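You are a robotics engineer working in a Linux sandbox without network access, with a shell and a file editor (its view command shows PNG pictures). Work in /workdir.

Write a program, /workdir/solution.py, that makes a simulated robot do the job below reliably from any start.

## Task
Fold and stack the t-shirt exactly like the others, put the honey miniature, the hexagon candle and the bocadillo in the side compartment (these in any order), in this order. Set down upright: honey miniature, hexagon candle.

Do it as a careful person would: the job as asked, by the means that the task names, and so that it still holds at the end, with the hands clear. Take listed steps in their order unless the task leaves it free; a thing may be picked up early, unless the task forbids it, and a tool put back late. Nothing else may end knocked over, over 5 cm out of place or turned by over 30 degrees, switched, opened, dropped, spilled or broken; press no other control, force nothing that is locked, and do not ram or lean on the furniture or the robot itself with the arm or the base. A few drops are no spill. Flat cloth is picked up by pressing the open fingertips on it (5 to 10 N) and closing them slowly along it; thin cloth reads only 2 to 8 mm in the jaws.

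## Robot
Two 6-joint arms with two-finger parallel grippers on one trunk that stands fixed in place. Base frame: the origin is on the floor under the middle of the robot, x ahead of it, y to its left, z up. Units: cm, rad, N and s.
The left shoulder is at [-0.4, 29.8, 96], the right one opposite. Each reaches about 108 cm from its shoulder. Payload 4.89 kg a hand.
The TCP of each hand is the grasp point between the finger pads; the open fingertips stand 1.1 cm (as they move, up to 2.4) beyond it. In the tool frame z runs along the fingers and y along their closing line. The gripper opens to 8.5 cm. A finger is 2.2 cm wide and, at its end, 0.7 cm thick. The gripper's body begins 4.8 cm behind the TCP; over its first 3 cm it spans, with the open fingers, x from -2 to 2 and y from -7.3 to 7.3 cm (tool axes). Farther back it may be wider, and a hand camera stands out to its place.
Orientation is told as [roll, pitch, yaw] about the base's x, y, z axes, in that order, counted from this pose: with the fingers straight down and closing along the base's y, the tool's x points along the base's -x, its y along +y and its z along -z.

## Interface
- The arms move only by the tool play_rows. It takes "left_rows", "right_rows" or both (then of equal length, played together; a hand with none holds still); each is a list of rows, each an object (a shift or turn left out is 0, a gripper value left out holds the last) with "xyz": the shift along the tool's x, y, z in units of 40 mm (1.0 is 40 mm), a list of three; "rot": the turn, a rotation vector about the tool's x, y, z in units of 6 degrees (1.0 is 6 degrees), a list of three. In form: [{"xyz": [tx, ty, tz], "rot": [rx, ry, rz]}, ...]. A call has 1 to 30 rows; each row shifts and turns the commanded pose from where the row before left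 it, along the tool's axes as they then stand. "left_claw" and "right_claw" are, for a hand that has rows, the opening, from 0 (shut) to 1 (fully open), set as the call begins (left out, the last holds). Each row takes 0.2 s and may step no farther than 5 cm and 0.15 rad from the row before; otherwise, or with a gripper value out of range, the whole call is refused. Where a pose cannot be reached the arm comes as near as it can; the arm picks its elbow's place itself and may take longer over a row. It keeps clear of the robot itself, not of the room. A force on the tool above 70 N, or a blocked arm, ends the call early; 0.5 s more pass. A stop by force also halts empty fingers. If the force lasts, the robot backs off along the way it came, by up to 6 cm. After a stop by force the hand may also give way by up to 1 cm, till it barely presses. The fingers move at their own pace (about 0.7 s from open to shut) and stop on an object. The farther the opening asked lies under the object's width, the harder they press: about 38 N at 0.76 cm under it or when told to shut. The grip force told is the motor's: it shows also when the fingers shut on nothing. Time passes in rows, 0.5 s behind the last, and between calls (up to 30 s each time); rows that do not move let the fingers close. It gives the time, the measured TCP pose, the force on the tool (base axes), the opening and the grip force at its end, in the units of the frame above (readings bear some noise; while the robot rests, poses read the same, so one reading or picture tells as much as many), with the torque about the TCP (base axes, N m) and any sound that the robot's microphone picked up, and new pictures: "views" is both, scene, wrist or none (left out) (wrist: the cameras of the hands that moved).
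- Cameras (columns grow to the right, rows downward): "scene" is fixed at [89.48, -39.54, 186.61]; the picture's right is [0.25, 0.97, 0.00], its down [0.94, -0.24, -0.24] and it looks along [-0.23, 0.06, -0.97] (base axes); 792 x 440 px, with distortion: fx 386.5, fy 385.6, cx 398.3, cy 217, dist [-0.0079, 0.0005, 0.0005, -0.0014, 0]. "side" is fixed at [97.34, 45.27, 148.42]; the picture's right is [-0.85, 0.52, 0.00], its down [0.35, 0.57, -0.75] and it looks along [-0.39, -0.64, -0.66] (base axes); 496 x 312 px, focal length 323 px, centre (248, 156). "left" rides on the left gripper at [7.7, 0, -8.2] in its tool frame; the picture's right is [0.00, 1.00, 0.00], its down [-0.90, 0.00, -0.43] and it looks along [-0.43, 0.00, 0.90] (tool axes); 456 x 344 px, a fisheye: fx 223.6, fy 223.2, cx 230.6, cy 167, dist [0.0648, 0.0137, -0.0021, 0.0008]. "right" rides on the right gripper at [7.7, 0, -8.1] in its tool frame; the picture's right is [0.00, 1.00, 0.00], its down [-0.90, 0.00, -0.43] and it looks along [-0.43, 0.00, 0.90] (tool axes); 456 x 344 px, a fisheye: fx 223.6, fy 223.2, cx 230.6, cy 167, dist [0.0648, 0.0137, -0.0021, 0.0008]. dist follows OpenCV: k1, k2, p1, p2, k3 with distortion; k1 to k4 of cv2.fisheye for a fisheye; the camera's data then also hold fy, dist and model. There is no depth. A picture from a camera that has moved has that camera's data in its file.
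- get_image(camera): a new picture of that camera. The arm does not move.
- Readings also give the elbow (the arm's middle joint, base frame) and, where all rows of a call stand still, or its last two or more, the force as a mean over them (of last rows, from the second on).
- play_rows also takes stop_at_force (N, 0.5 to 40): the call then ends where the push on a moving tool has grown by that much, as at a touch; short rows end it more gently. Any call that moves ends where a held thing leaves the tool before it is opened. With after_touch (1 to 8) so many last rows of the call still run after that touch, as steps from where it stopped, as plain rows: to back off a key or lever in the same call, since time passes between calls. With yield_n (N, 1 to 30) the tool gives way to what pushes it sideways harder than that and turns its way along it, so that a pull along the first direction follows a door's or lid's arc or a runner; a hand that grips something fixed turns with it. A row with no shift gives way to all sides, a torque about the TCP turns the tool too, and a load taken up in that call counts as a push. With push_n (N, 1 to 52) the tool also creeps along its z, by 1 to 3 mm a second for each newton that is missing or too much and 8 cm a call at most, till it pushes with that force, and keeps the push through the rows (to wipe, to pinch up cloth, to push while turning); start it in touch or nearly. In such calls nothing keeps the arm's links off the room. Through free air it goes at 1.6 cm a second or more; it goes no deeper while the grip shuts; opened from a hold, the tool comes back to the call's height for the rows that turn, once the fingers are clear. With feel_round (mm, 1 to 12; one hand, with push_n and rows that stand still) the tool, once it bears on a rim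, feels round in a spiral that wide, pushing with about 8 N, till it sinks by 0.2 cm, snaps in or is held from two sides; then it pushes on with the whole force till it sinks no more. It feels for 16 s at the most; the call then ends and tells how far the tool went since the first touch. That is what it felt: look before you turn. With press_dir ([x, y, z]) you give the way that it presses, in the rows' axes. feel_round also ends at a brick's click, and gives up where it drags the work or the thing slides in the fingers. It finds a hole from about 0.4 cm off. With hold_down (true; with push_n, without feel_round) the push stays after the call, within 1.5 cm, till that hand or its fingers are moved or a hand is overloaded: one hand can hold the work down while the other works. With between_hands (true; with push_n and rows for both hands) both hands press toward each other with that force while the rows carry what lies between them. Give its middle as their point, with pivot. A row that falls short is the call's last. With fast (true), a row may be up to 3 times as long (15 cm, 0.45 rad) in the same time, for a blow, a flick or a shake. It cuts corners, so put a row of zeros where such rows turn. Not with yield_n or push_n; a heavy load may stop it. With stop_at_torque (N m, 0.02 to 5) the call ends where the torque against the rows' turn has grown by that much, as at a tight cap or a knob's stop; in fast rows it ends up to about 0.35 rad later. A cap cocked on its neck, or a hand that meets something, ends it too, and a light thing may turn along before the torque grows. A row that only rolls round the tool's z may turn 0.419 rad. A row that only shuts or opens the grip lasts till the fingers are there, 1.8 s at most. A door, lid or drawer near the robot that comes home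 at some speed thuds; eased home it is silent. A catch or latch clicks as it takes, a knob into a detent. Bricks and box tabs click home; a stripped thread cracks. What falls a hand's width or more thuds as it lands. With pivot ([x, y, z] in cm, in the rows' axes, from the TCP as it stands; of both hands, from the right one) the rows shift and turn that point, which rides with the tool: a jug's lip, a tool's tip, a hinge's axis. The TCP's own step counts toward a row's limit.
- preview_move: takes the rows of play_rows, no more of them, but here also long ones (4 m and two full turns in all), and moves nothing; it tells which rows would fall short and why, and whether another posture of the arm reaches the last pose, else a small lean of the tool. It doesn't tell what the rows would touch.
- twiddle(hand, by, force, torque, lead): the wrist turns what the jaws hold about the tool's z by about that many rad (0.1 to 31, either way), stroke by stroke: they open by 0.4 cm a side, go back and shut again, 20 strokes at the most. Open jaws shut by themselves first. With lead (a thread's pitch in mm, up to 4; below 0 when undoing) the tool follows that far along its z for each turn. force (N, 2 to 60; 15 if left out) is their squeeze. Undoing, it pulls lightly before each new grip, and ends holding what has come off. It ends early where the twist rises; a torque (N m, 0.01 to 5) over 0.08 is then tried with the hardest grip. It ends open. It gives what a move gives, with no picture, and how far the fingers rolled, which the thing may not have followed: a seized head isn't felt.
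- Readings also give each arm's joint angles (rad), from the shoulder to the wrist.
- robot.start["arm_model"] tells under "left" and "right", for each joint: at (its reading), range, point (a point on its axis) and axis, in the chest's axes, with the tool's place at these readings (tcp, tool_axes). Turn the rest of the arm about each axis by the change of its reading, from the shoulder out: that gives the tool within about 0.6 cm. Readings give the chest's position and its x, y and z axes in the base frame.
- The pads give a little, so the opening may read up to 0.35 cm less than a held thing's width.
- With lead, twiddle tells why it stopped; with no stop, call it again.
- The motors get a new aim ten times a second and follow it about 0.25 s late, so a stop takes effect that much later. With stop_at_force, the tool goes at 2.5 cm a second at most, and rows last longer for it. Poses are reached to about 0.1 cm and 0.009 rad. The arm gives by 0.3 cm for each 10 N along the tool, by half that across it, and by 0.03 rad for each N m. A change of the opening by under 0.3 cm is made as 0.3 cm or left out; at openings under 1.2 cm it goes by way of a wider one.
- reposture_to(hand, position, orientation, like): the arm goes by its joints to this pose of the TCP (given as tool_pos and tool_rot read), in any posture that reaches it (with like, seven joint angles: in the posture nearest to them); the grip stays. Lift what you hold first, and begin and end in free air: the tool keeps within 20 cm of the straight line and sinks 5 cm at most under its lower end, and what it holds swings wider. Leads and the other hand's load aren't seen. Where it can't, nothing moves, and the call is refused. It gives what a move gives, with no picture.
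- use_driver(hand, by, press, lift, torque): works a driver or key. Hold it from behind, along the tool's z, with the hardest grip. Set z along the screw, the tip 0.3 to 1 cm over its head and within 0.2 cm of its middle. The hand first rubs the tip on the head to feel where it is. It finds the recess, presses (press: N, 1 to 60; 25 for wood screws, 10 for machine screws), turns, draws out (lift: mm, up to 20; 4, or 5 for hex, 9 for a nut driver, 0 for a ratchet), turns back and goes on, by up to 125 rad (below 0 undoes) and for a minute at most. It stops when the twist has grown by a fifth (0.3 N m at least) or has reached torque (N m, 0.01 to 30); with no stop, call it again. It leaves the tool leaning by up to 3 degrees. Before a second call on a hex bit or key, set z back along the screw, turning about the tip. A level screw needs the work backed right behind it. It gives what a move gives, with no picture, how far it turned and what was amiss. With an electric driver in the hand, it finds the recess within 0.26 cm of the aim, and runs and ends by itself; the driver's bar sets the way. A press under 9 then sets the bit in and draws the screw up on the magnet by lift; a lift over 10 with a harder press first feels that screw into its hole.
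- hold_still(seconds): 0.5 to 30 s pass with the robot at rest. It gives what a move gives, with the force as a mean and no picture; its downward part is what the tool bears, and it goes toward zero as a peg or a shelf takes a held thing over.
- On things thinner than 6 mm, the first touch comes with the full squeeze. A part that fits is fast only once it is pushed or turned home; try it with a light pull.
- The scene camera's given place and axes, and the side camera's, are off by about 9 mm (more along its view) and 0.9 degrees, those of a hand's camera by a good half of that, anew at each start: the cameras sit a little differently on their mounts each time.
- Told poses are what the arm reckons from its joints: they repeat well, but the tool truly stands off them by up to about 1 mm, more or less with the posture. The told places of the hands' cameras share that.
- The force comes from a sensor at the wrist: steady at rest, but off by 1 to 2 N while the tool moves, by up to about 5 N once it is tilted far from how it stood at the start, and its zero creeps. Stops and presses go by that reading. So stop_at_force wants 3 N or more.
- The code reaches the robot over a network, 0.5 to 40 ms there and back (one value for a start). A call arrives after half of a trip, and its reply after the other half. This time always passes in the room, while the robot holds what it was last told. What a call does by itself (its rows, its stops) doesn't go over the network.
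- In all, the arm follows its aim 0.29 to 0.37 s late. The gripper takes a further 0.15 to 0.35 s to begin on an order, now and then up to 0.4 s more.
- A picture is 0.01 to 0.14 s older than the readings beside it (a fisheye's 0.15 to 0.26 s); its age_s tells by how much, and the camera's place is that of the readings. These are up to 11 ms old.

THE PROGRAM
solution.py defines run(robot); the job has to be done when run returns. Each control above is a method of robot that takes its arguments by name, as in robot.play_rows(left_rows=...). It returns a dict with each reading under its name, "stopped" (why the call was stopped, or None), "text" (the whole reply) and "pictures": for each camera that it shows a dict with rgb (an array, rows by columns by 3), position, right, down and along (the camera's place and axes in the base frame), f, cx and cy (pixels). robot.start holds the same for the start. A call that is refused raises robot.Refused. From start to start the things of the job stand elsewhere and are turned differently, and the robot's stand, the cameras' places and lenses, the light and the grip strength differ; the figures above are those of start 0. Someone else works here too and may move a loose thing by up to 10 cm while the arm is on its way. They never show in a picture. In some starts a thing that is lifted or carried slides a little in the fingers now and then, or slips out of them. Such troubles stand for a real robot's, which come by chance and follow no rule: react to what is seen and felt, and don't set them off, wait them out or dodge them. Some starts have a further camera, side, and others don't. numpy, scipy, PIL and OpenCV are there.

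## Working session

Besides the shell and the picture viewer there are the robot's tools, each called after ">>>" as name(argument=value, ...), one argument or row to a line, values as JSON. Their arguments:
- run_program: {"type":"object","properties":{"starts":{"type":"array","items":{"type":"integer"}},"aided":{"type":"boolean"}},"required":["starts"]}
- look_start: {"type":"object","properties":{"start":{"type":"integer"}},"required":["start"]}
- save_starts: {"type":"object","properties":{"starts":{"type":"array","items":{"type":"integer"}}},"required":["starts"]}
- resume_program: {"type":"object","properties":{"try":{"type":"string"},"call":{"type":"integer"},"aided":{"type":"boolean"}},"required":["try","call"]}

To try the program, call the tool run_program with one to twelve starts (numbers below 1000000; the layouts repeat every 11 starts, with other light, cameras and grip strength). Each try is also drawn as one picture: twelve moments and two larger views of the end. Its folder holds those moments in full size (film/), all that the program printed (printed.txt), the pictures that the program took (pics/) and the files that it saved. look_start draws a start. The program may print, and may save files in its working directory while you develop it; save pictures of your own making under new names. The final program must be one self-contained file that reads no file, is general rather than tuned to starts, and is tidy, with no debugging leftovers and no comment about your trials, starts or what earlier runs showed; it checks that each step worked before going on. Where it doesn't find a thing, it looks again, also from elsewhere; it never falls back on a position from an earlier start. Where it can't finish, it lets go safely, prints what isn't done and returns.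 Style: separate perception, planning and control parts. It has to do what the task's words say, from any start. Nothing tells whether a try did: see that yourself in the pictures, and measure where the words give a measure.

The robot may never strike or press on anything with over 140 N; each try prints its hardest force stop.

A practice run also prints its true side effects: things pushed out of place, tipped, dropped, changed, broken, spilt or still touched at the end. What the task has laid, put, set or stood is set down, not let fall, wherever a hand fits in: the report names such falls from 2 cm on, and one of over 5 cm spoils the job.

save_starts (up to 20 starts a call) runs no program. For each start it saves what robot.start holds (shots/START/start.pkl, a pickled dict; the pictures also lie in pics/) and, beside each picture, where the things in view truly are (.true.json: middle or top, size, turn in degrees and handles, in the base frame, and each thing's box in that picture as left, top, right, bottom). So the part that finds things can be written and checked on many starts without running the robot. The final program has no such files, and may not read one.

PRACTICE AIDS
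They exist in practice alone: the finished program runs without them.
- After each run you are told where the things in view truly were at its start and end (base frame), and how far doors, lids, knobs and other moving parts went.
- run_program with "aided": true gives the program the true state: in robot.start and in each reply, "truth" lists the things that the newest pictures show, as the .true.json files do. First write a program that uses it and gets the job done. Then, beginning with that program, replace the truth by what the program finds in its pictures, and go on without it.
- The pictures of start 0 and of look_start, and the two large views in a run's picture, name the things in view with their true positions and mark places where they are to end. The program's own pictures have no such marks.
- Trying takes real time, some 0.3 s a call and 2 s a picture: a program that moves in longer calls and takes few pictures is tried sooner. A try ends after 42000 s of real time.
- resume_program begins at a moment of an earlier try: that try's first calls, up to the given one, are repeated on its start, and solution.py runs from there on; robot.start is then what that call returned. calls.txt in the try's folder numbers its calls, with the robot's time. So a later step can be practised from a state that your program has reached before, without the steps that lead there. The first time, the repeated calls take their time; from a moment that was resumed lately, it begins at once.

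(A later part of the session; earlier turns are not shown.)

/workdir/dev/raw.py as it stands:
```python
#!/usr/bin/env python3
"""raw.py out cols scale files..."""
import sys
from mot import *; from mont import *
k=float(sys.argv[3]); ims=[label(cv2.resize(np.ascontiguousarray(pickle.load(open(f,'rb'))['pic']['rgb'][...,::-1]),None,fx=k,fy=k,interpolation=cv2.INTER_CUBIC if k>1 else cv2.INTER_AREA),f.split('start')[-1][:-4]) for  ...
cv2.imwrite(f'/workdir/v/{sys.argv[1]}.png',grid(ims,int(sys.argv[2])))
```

```bash
cd /workdir/dev; for s in 22 23 25 26 27 28 29 30 31 32 33 38; do echo "--- $s"; grep -E "hang|jaws|air grasp" ../runs/012_start$s/log.txt | cut -c1-130 | awk 'NR%4!=1'; done; python raw.py a 4 1 ../runs/012_start{22,23,25,26,27,38}/0[4-9]jaws_left.pkl
```

```text
--- 22
  hang [ -2.1  -4.5 -33.8] [  3.7  -2.1 -49.1] [ -3.6   0.9 -47.5] [-0.4 -0.1  0. ] [ -3.7  -3.  -25.5]
  jaws [-0.5  2.3 -1.6]
#18 [25.9s r771] air grasp L[ 77.4 -28. ] z103.45 F[ 1.  -1.4 -0.8] w0.0 R[ 74.1 -27. ] z154.97 F[-1.7  2.5 -1.8] w0.24 
  hang [ -2.1  -4.4 -33.8] [  3.7  -2.1 -49.1] [ -3.6   0.8 -47.5] [-0.4 -0.1  0.1] [ -3.6  -3.  -25.5]
  jaws [-0.3  2.2 -2.2]
#26 [36.3s r1130] air grasp L[ 77.4 -28.1] z103.90 F[ 1.5 -1.1 -1.4] w0.0 R[ 74.1 -27. ] z154.97 F[-1.4  2.9 -1.7] w0.24 
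  hang [ -2.1  -4.4 -33.8] [  3.7  -2.1 -49.1] [ -3.6   0.8 -47.5] [-0.4 -0.1  0.1] [ -3.6  -3.  -25.5]
  jaws [-0.3  2.3 -2.7]
#34 [46.4s r1445] air grasp L[ 77.5 -28.2] z104.39 F[ 1.7 -2.  -1.4] w0.0 R[ 74.1 -27. ] z154.97 F[-1.8  2.9 -1.1] w0.24 
--- 23
  hang [ -1.   -6.3 -34.9] [  4.   -0.3 -50.4] [ -2.6  -1.7 -48.4] [-0.2 -0.1 -0.3] [ -3.4  -4.7 -26. ]
  jaws [-0.5  2.4 -1.7]
#18 [26.8s r924] air grasp L[ 77.9 -27.2] z102.89 F[ 1.  -0.3  2.6] w0.0 R[ 74. -27.] z154.97 F[-2.2  0.7  1.2] w0.29 
  hang [ -1.   -6.2 -34.9] [  3.9  -0.2 -50.4] [ -2.7  -1.7 -48.4] [-0.2 -0.1 -0.3] [ -3.4  -4.6 -26. ]
  jaws [-0.4  2.2 -2.2]
#26 [36.8s r1266] air grasp L[ 77.8 -27.3] z103.61 F[ 0.8 -0.4  2.7] w0.11 R[ 74. -27.] z154.98 F[-2.4  0.8  1.1] w0.29 
--- 25
  hang [ -1.6   2.8 -34. ] [  3.1  -2.6 -49.2] [ -6.7   4.6 -47.5] [-0.4 -0.1  0. ] [ -0.9  -5.9 -25.4]
  jaws [-0.1  2.  -1.4]
#18 [29.8s r884] air grasp L[ 77.5 -31.8] z107.01 F[-0.5  2.1  1.8] w0.28 R[ 74. -27.] z155.02 F[-1.3 -0.4 -1.6] w0.25 
--- 26
  hang [ -4.8  -4.8 -34.2] [  3.5  -0.2 -50.4] [ -2.4  -1.8 -48.1] [-0.1  0.  -0.3] [ -2.1  -3.1 -26.3]
  jaws [-0.4  2.2 -1.7]
#18 [31.6s r1056] air grasp L[ 77.5 -27.9] z103.53 F[-1.4 -0.2  2.1] w0.0 R[ 74.  -26.9] z154.99 F[-0.8  2.4  0.5] w0.29 
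  hang [ -4.9  -4.8 -34.2] [  3.5  -0.1 -50.5] [ -2.4  -1.8 -48.1] [-0.1 -0.1 -0.3] [ -2.1  -3.1 -26.3]
  jaws [-0.5  2.2 -2.2]
#26 [42.3s r1380] air grasp L[ 77.5 -27.9] z103.93 F[-1.2  0.1  2.4] w0.16 R[ 74. -27.] z155.00 F[-1.4  1.3  1.1] w0.29 
--- 27
  hang [  0.4  -5.  -34.8] [  4.7   0.4 -50.3] [ -2.5  -1.7 -47.4] [ 0.  -0.1  0. ] [ -1.5  -4.1 -25.2]
  jaws [-0.5  2.1 -1.3]
#18 [32.3s r1138] air grasp L[ 79.2 -28.8] z106.01 F[ 5.5  0.1 -6.6] w0.26 R[ 74. -27.] z154.96 F[ 0.8 -0.9 -1.9] w0.26 
--- 28
  hang [  1.2  -6.4 -32.8] [  4.7   1.5 -48.3] [ -2.4  -3.  -46.6] [ 0.1 -0.1 -0.2] [ -2.   -4.6 -25.1]
  jaws [-0.5  2.2 -1.7]
#18 [25.7s r767] air grasp L[ 78.7 -26. ] z105.27 F[ 9.4  3.  -5.3] w0.0 R[ 74. -27.] z154.95 F[ 1.2 -1.2 -0.1] w0.24 
  hang [  1.2  -6.4 -32.8] [  4.7   1.5 -48.3] [ -2.4  -2.9 -46.6] [ 0.1  0.  -0.2] [ -2.   -4.6 -25.1]
  jaws [-0.4  2.3 -2.2]
#26 [36.0s r1115] air grasp L[ 78.7 -25.9] z105.75 F[ 9.4  2.5 -5.6] w0.12 R[ 74. -27.] z154.98 F[ 1.2 -0.9  0.1] w0.24 
--- 29
  hang [ -4.9  -3.4 -34.7] [  3.8  -0.6 -50.8] [ -2.6  -1.4 -48.3] [-0.1 -0.1 -0.5] [ -1.1  -2.7 -26.3]
  jaws [-0.5  2.2 -1.2]
#18 [31.9s r1054] air grasp L[ 78.3 -29.8] z105.43 F[ 1.7 -4.1  0.4] w0.23 R[ 73.9 -27. ] z155.00 F[ 1.  -0.1  1.1] w0.27 
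--- 30
  hang [  2.2  -2.  -35.3] [  1.1   1.8 -50.4] [ -2.5  -2.7 -47.6] [0.6 0.  0. ] [  0.8  -4.9 -25.3]
  jaws [-0.5  2.1 -1.7]
#18 [33.2s r1218] air grasp L[ 75.6 -27.3] z106.26 F[-1.2 -0.7 -3. ] w0.29 R[ 74. -27.] z155.02 F[ 0.1  0.5 -0.5] w0.35 
--- 31
  hang [ -3.   -4.4 -33.8] [  3.8  -0.6 -49.3] [ -3.   -0.6 -47.6] [-0.4 -0.1  0.2] [ -2.4  -2.9 -25.7]
  jaws [-0.4  2.2 -1.7]
#18 [25.1s r834] air grasp L[ 77.7 -27.6] z104.10 F[-0.2 -1.3  0.3] w0.0 R[ 74.  -26.9] z154.95 F[ 0.1 -0.2  0.5] w0.24 
  hang [ -3.   -4.4 -33.8] [  3.9  -0.6 -49.3] [ -3.   -0.6 -47.6] [-0.4 -0.1  0.2] [ -2.4  -2.9 -25.7]
  jaws [-0.4  2.2 -2.2]
#26 [35.5s r1241] air grasp L[ 77.8 -27.4] z104.48 F[-0.2 -1.2  0.3] w0.0 R[ 74.  -26.9] z154.95 F[-0.3 -0.4  0.3] w0.24 
  hang [ -3.   -4.4 -33.8] [  3.8  -0.6 -49.3] [ -3.   -0.6 -47.6] [-0.4 -0.1  0.2] [ -2.4  -2.9 -25.7]
  jaws [-0.4  2.2 -2.7]
#34 [45.9s r1564] air grasp L[ 77.8 -27.8] z105.21 F[ 0.1 -1.2  0.3] w0.19 R[ 74.  -26.9] z154.95 F[ 0.6 -0.1  0.2] w0.24 
--- 32
  hang [  0.4   2.4 -29.6] [ -3.2  -1.6 -34.6] [ -2.6  -5.6 -28. ] [ 0.1 -0.1 -0.2] [ -1.3  -5.1 -11.1]
  jaws [-1.1  1.6 -1.3]
#18 [26.8s r958] air grasp L[ 72.  -30.4] z121.70 F[ 0.9 -2.  -0.5] w0.28 R[ 74.1 -27. ] z155.00 F[ 1.4 -2.7  0. ] w0.25 
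--- 33
  hang [ -4.4  -4.3 -33.6] [  3.9  -0.9 -49.4] [ -2.7  -0.2 -47.6] [-0.4 -0.2  0.1] [ -3.   -2.5 -25.7]
  jaws [-0.4  2.3 -1.6]
#18 [21.9s r714] air grasp L[ 77.8 -27.6] z103.81 F[-0.5  3.6  1. ] w0.0 R[ 74. -27.] z154.99 F[ 2.7 -2.3 -2.5] w0.23 
  hang [ -4.3  -4.4 -33.6] [  3.9  -0.8 -49.4] [ -2.7  -0.2 -47.6] [-0.4 -0.2  0.1] [ -3.   -2.5 -25.7]
  jaws [-0.3  2.2 -2.2]
#26 [31.9s r1073] air grasp L[ 77.7 -27.6] z104.36 F[0.1 2.9 0.7] w0.0 R[ 74. -27.] z154.99 F[ 2.8 -2.1 -2.6] w0.23 
  hang [ -4.3  -4.4 -33.6] [  3.9  -0.8 -49.4] [ -2.7  -0.3 -47.6] [-0.4 -0.2  0.1] [ -3.   -2.5 -25.7]
  jaws [-0.4  2.2 -2.7]
#34 [41.8s r1402] air grasp L[ 77.8 -27.6] z104.81 F[-0.5  3.7  0.9] w0.12 R[ 74. -27.] z154.99 F[ 2.4 -2.  -2.5] w0.23 
--- 38
  hang [ -3.2   0.1 -34.6] [  5.3   0.2 -49.9] [ -6.7  -3.9 -47.3] [0.  0.  0.1] [  4.   -4.3 -24.5]
  jaws [-0.6  2.5 -1.8]
#18 [27.9s r869] air grasp L[ 78.9 -25.6] z102.62 F[ 3.7  0.4 -1.1] w0.0 R[ 74. -27.] z154.99 F[-0.2 -1.5  0.3] w0.29 
  hang [ -3.4   0.2 -34.6] [  5.1   0.5 -50. ] [ -6.6  -3.8 -47.3] [0.  0.  0.1] [  4.1  -4.1 -24.5]
  jaws [-0.4  2.2 -2.2]
#26 [38.4s r1209] air grasp L[ 78.9 -25.7] z103.19 F[ 3.5  0.4 -1.5] w0.0 R[ 74. -27.] z155.01 F[-0.2 -1.5  0.1] w0.29 
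  hang [ -3.4   0.2 -34.6] [  5.1   0.5 -50. ] [ -6.6  -3.9 -47.3] [0.  0.  0.1] [  4.1  -4.1 -24.5]
  jaws [-0.4  2.2 -2.7]
#34 [48.6s r1468] air grasp L[ 78.9 -25.7] z103.74 F[ 3.5  0.3 -1.3] w0.0 R[ 74. -27.] z155.00 F[-0.4 -1.6  0.2] w0.29 
```

View /workdir/v/a.png

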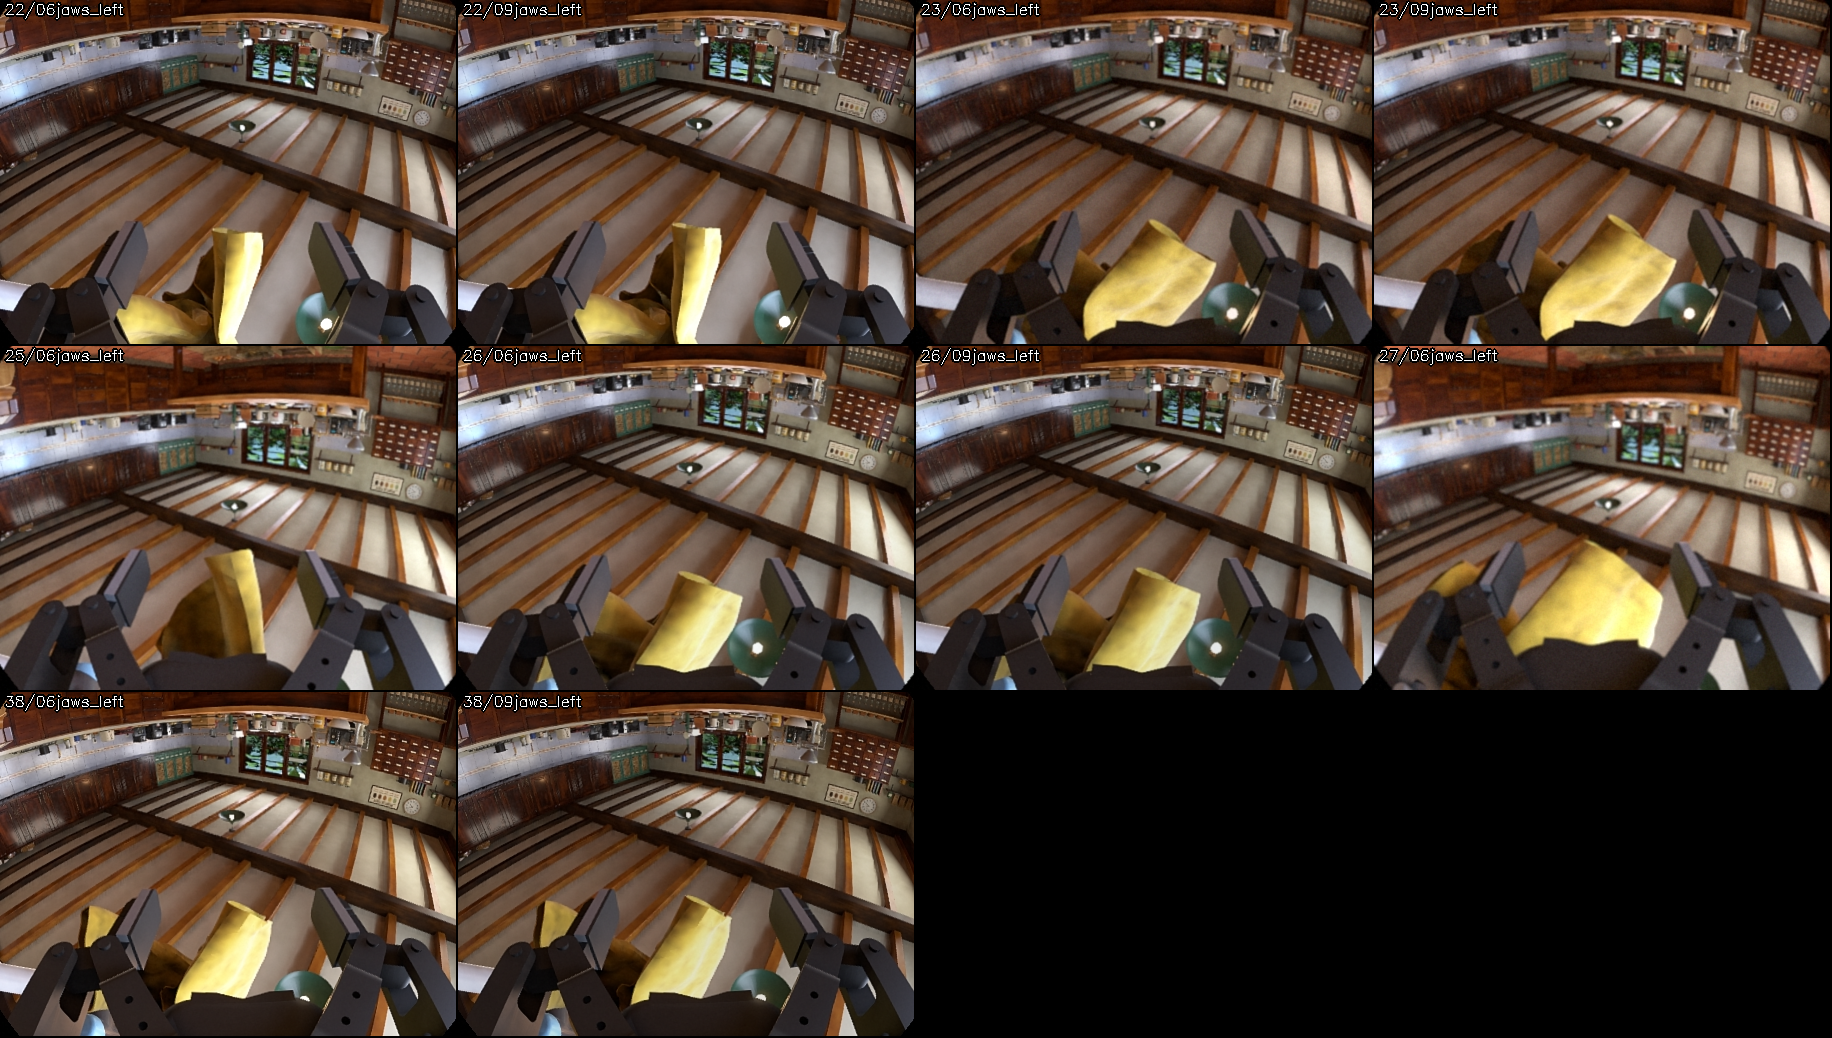

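```bash
cd /workdir/dev; grep -h '!!' ../runs/012_start*/log.txt | cut -c1-220 | sort | uniq -c | sort -rn | head -20; sed -n 14,22p ../runs/012_start22/calls.txt | cut -c1-300; for s in 23 25 26 27 28 29 30 31 32 33; do echo "--- $s"; grep -E "== (diag|laid)|collar|way|shut|STOP" ../runs/012_start$s/log.txt | cut -c1-170; done
```

```text
      3    !! left hand out of reach, approached as far as the arm can: row 6 (row 6: joint 3 at its end (1 is at the shoulder); short by 2.5 cm and 0.0 rad)
      2    !! stopped in row 12 (left hand): the held thing left the tool; the commanded pose is now the measured one
      2    !! left hand out of reach, approached as far as the arm can: row 6 (row 6: joint 3 at its end (1 is at the shoulder); short by 3.3 cm and 0.0 rad)
      2    !! left hand out of reach, approached as far as the arm can: row 6 (row 6: joint 3 at its end (1 is at the shoulder); short by 2.3 cm and 0.0 rad)
      2    !! left hand out of reach, approached as far as the arm can: row 6 (row 6: joint 3 at its end (1 is at the shoulder); short by 2.0 cm and 0.0 rad)
      2    !! left hand out of reach, approached as far as the arm can: row 6 (row 6: joint 3 at its end (1 is at the shoulder); short by 1.3 cm and 0.0 rad)
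      1    !! stopped in row 6 (right hand): the held thing left the tool; the commanded pose is now the measured one
      1    !! left hand out of reach, approached as far as the arm can: row 6 (row 6: joint 3 at its end (1 is at the shoulder); short by 3.7 cm and 0.0 rad)
      1    !! left hand out of reach, approached as far as the arm can: row 6 (row 6: joint 3 at its end (1 is at the shoulder); short by 2.2 cm and 0.0 rad)
      1    !! left hand out of reach, approached as far as the arm can: row 6 (row 6: joint 3 at its end (1 is at the shoulder); short by 1.9 cm and 0.0 rad)
      1    !! left hand out of reach, approached as far as the arm can: row 6 (row 6: joint 3 at its end (1 is at the shoulder); short by 1.8 cm and 0.0 rad)
      1    !! left hand out of reach, approached as far as the arm can: row 6 (row 6: joint 3 at its end (1 is at the shoulder); short by 0.8 cm and 0.0 rad)
      1    !! left hand out of reach, approached as far as the arm can: row 6 (row 6: joint 3 at its end (1 is at the shoulder); short by 0.7 cm and 0.0 rad)
      1    !! left hand out of reach, approached as far as the arm can: row 6 (row 6: joint 3 at its end (1 is at the shoulder); short by 0.6 cm and 0.0 rad)
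      1    !! left hand out of reach, approached as far as the arm can: row 1 (row 1: joint 3 at its end (1 is at the shoulder); short by 2.3 cm and 0.017 rad)
      1    !! left hand out of reach, approached as far as the arm can: row 1 (row 1: joint 3 at its end (1 is at the shoulder); short by 2.2 cm and 0.017 rad)
      1    !! left hand out of reach, approached as far as the arm can: row 1 (row 1: joint 3 at its end (1 is at the shoulder); short by 2.0 cm and 0.0 rad)
      1    !! left hand out of reach, approached as far as the arm can: row 1 (row 1: joint 3 at its end (1 is at the shoulder); short by 1.8 cm and 0.017 rad)
      1    !! left hand out of reach, approached as far as the arm can: row 1 (row 1: joint 3 at its end (1 is at the shoulder); short by 1.7 cm and 0.017 rad)
      1    !! left hand out of reach, approached as far as the arm can: row 1 (row 1: joint 3 at its end (1 is at the shoulder); short by 1.6 cm and 0.017 rad)
14 21.6 s play_rows
15 21.6 s get_image
16 23.5 s play_rows
17 23.6 s get_image
18 25.9 s play_rows
19 27.3 s play_rows
20 29.9 s play_rows
21 29.9 s get_image
22 32.1 s play_rows
--- 23
#10 [14.2s r433]   shut L[48.2  3.6] z112.06 F[0.7 0.7 0.3] w8.51 R[104. -73.] z75.17 F[-1.4  2.4  8.2] w0.32 
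  == diag [-45.   35.8   5.1] [-22.5  40.3   1.4] [-38.5  38.8   0.2] [-39.1  41.6  39.7] [-38.3  47.2  14.4] top 41.3
  == laid [-14.3  54.9   0.5] [ 3.6 46.   1.4] [-10.5  53.6   0.2] [-24.   36.2   1.2] [-6.9 54.2  5.2] top 7.4
collar 1.16 [-7.  52.7] 0.25 free [-7.  48.5] hem0 [-6.5 45.9]
STOP hamper
--- 25
#10 [11.7s r174]   shut L[48.3  3.8] z111.99 F[-0.8  1.1  0.9] w8.51 R[ 90.4 -75.2] z74.65 F[0.3 2.3 7.2] w0.25 
  == diag [-7.1 42.  20.5] [15.8 43.  39.3] [ 2.4 45.9 12.2] [-39.5  43.   34.4] [-22.   44.1  16.3] top 41.5
  == laid [ 8.3 28.6  0.3] [14.2  2.8  0.5] [22.5 30.6  2. ] [-25.   34.6   0.4] [-0.2 42.1  0.3] top 3.3
collar 0.26 [ 0.  40.7] -0.06 free [ 0.2 40.6] hem0 [ 9.1 30.4]
way {'left': np.float64(14.5), 'right': np.float64(14.5)} [-0.8  0.1 -0.1] [ 2.3 -0.1  0.1] dev 8.881784197001252e-16 1.3322676295501878e-15
#36 [55.0s r1474]   shut L[ 74.1 -25.5] z74.74 F[0.5 0.  5.3] w0.2 R[ 94.4 -46.2] z74.68 F[-0.5  0.8  6.1] w0.25 
#56 [81.4s r2051]   shut L[63.   1.9] z79.62 F[ 1.5 -1.6  8.6] w0.28 R[55.2 -9.2] z80.01 F[-2.8  1.2 11.7] w0.59 
--- 26
#10 [14.4s r423]   shut L[48.2  3.6] z112.02 F[ 0.  -0.3  1.9] w8.51 R[ 97.4 -89.6] z75.17 F[-0.8  0.1  6.6] w0.29 
  == diag [-8.6 40.2 18.5] [13.  42.5 39.7] [ 1.  46.5  9.5] [-39.4  42.7  34.1] [-23.9  45.   14.1] top 40.8
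  == laid [ 9.7 29.2  0.3] [14.9  1.8  0.3] [22.9 34.2  2.8] [-24.2  34.7   0.8] [ 0.  43.8  0.3] top 3.3
collar 0.21 [ 0.3 42.6] 0.0 free [ 0.3 42.6] hem0 [ 9.5 28.5]
way {'left': np.float64(14.5), 'right': np.float64(14.5)} [-0.7  0.2 -0.2] [ 2.4 -0.1  0.1] dev 8.881784197001252e-16 8.881784197001252e-16
#44 [67.8s r1822]   shut L[ 71.9 -29.1] z74.95 F[0.7 1.3 6.1] w0.06 R[ 93.5 -48.6] z74.72 F[-0.3  0.7  5.4] w0.26 
#49 [77.6s r2041]   shut L[ 72.2 -28.9] z74.89 F[-0.4  0.5  6.1] w0.29 R[ 93.5 -48.6] z74.72 F[0.3 0.6 5. ] w0.26 
#68 [105.7s r2507]   shut L[60.9 -6.7] z79.95 F[ 0.1  0.4 11.2] w0.32 R[ 52.5 -17.7] z79.91 F[ 0.2  0.2 10. ] w0.38 
--- 27
#10 [14.9s r433]   shut L[48.3  3.7] z112.03 F[ 6.  -0.8 -3.8] w8.51 R[ 99.3 -76.1] z75.04 F[1.4 1.2 7.8] w0.26 
  == diag [-6.5 40.7 19.7] [14.4 42.2 39.2] [ 3.4 47.4 12.8] [-38.   42.5  34.6] [-21.2  45.1  16. ] top 42.2
  == laid [ 9.7 26.6  0.2] [14.9  3.7  0.3] [23.4 32.8  2.4] [-23.7  34.    0.9] [ 0.8 42.2  0.3] top 3.2
collar 0.2 [ 0.4 41.2] -0.05 free [ 0.4 41.2] hem0 [10.1 27.9]
way {'left': np.float64(15.5), 'right': np.float64(15.5)} [-0.8  0.1 -0.1] [ 2.4 -0.1  0.1] dev 8.881784197001252e-16 8.881784197001252e-16
#34 [55.4s r1639]   shut L[ 63.1 -34.6] z74.80 F[ 1.9 -0.2  5.3] w0.2 R[ 85.  -56.4] z74.71 F[0.8 0.7 5.5] w0.23 
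#54 [81.2s r2175]   shut L[63.9 -3.2] z79.92 F[1.6 0.7 6.9] w0.4 R[ 57.  -14.9] z79.95 F[-0.5  0.   9.7] w0.76 
--- 28
#10 [11.7s r211]   shut L[48.3  3.5] z112.05 F[ 4.5  1.  -2.5] w8.52 R[101.7 -66.9] z74.94 F[0.4 1.7 6.7] w0.24 
  == diag [-9.3 39.4 20.9] [12.8 42.6 40.3] [ 0.5 46.3 10.7] [-40.2  42.4  34.1] [-23.9  44.4  14.6] top 41.5
  == laid [ 6.3 28.4  0.3] [11.9  3.9  0.2] [21.6 33.6  2.9] [-25.9  35.7   0.2] [-1.3 44.   0.3] top 3.3
collar 0.2 [-1.7 43. ] -0.04 free [-1.7 43. ] hem0 [ 8.6 27.7]
way {'left': np.float64(13.5), 'right': np.float64(13.5)} [-0.8  0.2 -0.2] [ 2.4 -0.1  0.1] dev 8.881784197001252e-16 4.440892098500626e-16
#45 [63.9s r1670]   shut L[ 72.  -29.6] z74.87 F[ 1.1 -0.1  3.9] w0.2 R[ 91.4 -48.2] z74.67 F[0.5 0.3 6.3] w0.16 
#66 [93.6s r2270]   shut L[69.9  2.2] z79.49 F[ 2.2  0.2 11.8] w0.53 R[58.9 -5.6] z80.22 F[ 3.  -4.1 16.9] w0.76 
--- 29
#10 [16.0s r460]   shut L[48.3  3.7] z111.98 F[ 0.2 -1.5  1.4] w8.51 R[ 99.4 -82.4] z75.16 F[1.4 0.8 6.8] w0.27 
  == diag [-6.9 41.4 19.6] [12.3 45.5 39.1] [ 4.1 49.3 14.9] [-38.1  42.4  34.1] [-20.3  43.2  16.7] top 43.3
  == laid [ 7.4 28.5  0.3] [12.6  2.   0.8] [21.5 30.5  1.1] [-23.3  32.6   0.6] [ 0.2 41.2  0.3] top 7.0
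collar 0.29 [-0.8 40.1] -0.05 free [-1.1 40.1] hem0 [ 8.8 30.8]
way {'left': np.float64(13.5), 'right': np.float64(13.5)} [-1.6  0.  -0.1] [ 1.6 -0.   0.1] dev 1.3322676295501878e-15 8.881784197001252e-16
#34 [54.3s r1625]   shut L[45.1  7.8] z74.66 F[-3.5  0.5 16.7] w0.23 R[ 45.5 -19.2] z74.71 F[0.9 0.2 3.4] w0.19 
#55 [84.7s r2203]   shut L[ 73.6 -12.1] z79.63 F[-0.3 -0.8  6.7] w0.34 R[ 61.  -17.5] z79.97 F[ 1.7  1.5 11. ] w0.49 
--- 30
#10 [15.4s r519]   shut L[48.3  3.7] z112.00 F[ 0.6 -0.7 -1.6] w8.51 R[ 98.8 -82.4] z75.17 F[2.  0.  6.4] w0.35 
  == diag [-7.2 40.7 19.2] [13.8 42.4 39.1] [ 3.3 45.4 11.8] [-38.2  42.1  34.2] [-21.8  43.7  15.4] top 42.0
  == laid [ 9.7 29.6  2.4] [15.2  3.1  2.5] [23.1 31.8  1.3] [-23.8  33.5   0.2] [ 0.3 41.9  0.3] top 6.2
collar 0.2 [ 0.4 40.1] -0.05 free [ 0.4 40.1] hem0 [ 9.8 32. ]
way {'left': np.float64(15.5), 'right': np.float64(15.5)} [-0.9  0.1 -0.1] [ 2.2 -0.1  0.1] dev 1.3322676295501878e-15 1.3322676295501878e-15
#35 [60.0s r1906]   shut L[ 54.9 -37.7] z74.74 F[ 0.2 -0.3  6.8] w0.29 R[ 73.6 -62.5] z74.66 F[-0.4  0.6  7. ] w0.32 
#54 [85.0s r2280]   shut L[ 71.9 -13.9] z80.03 F[-1.3  1.8  9.3] w0.51 R[ 60.6 -21.6] z79.99 F[-1.1 -0.8 11.7] w0.48 
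--- 31
#10 [11.4s r187]   shut L[48.2  3.7] z111.98 F[ 0.1 -1.6  0.5] w8.52 R[ 93.9 -69.5] z74.57 F[0.  0.5 4.7] w0.24 
  == diag [-9.1 40.3 18.4] [13.4 42.7 39.2] [ 1.1 45.9 10.4] [-39.5  42.8  34.7] [-23.8  44.7  14.8] top 41.0
  == laid [ 8.6 29.8  0.3] [13.6  2.9  0.3] [21.3 33.6  4.1] [-25.3  34.9   0.4] [-0.7 43.4  0.3] top 4.5
collar 0.27 [-0.1 41.4] -0.03 free [-0.1 41.4] hem0 [ 9.1 30.7]
way {'left': np.float64(13.5), 'right': np.float64(13.5)} [-0.8  0.3 -0.3] [ 2.4  0.  -0. ] dev 8.881784197001252e-16 4.440892098500626e-16
#52 [74.0s r2104]   shut L[ 75.8 -29.3] z75.08 F[0.4 0.3 5.7] w0.24 R[ 95.2 -48. ] z74.55 F[0.2 0.3 3.8] w0.29 
#73 [100.4s r2519]   shut L[69.3 -3.9] z79.70 F[ 0.9 -3.8 12. ] w0.41 R[ 60.8 -14.5] z79.85 F[ 0.4 -1.8 13.9] w0.67 
--- 32
#10 [12.4s r275]   shut L[48.2  3.6] z112.05 F[-0.1 -1.5 -0.5] w8.51 R[103.  -75.5] z75.13 F[ 1.3 -1.2  6.7] w0.25 
  == diag [-3.5 48.3 26.1] [12.  44.  39.2] [ 4.7 46.1 11.4] [-37.2  42.5  34.4] [-21.1  43.9  15. ] top 42.6
  == laid [10.8 24.5  1.3] [15.8  0.9  0.4] [24.  33.2  0.7] [-22.2  30.7   1.6] [ 1.3 40.7  0.3] top 6.8
collar 0.3 [ 1.  39.8] 0.06 free [ 0.9 39.8] hem0 [ 8.9 26.2]
way {'left': np.float64(13.5), 'right': np.float64(13.5)} [-1.   0.1 -0.1] [ 2.1 -0.1  0.1] dev 8.881784197001252e-16 8.881784197001252e-16
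#33 [49.2s r1617]   shut L[43.7  7.3] z74.67 F[0.4 0.5 5.7] w0.2 R[ 57.8 -15.7] z74.70 F[-1.  -0.2  5.9] w0.17 
#54 [79.8s r2285]   shut L[81.9 -1.9] z79.60 F[ 0.2 -1.6  7. ] w0.39 R[ 71.4 -10.3] z80.02 F[ 1.7 -1.  10.6] w0.73 
--- 33
#10 [9.6s r148]   shut L[48.2  3.6] z112.05 F[-0.4  2.4  1.1] w8.52 R[ 94.4 -71. ] z74.75 F[0.3 1.4 8.1] w0.23 
  == diag [-9.6 40.4 18.2] [13.3 42.5 39.2] [-0.2 46.1  9.4] [-40.2  42.8  34.4] [-24.7  44.7  14.4] top 40.2
  == laid [ 7.5 31.7  0.3] [10.8  2.6  0.3] [21.3 33.8  1.1] [-26.1  36.1   0.7] [-1.7 44.8  0.3] top 3.1
collar 0.23 [-1.9 43.9] -0.02 free [-1.9 43.9] hem0 [ 9.7 30. ]
way {'left': np.float64(14.5), 'right': np.float64(14.5)} [-0.7  0.2 -0.2] [ 2.5 -0.1  0.1] dev 8.881784197001252e-16 8.881784197001252e-16
#53 [67.8s r1883]   shut L[ 70.4 -30.2] z74.92 F[0.3 1.2 5.3] w0.08 R[ 92.8 -48.3] z74.70 F[0.7 0.2 6.7] w0.2 
#72 [96.7s r2373]   shut L[74.7  6.3] z79.78 F[ 0.1 -0.3  4.3] w0.23 R[66.2 -4.3] z79.95 F[ 0.6 -1.   7.9] w0.36 
```

```bash
cd /workdir/dev; COLS=5 BOX='(-32,32,-2,52)' python sheet.py 012 a 5.5 'laid' 23 25 26 27 28 29 30 31 32 33; COLS=2 BOX='(-28,14,5,39)' python sheet.py 012 b 7.5 'half|done|done2' 25 26 27 28 29 30 31 32 33
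```

```text
(no output)
```

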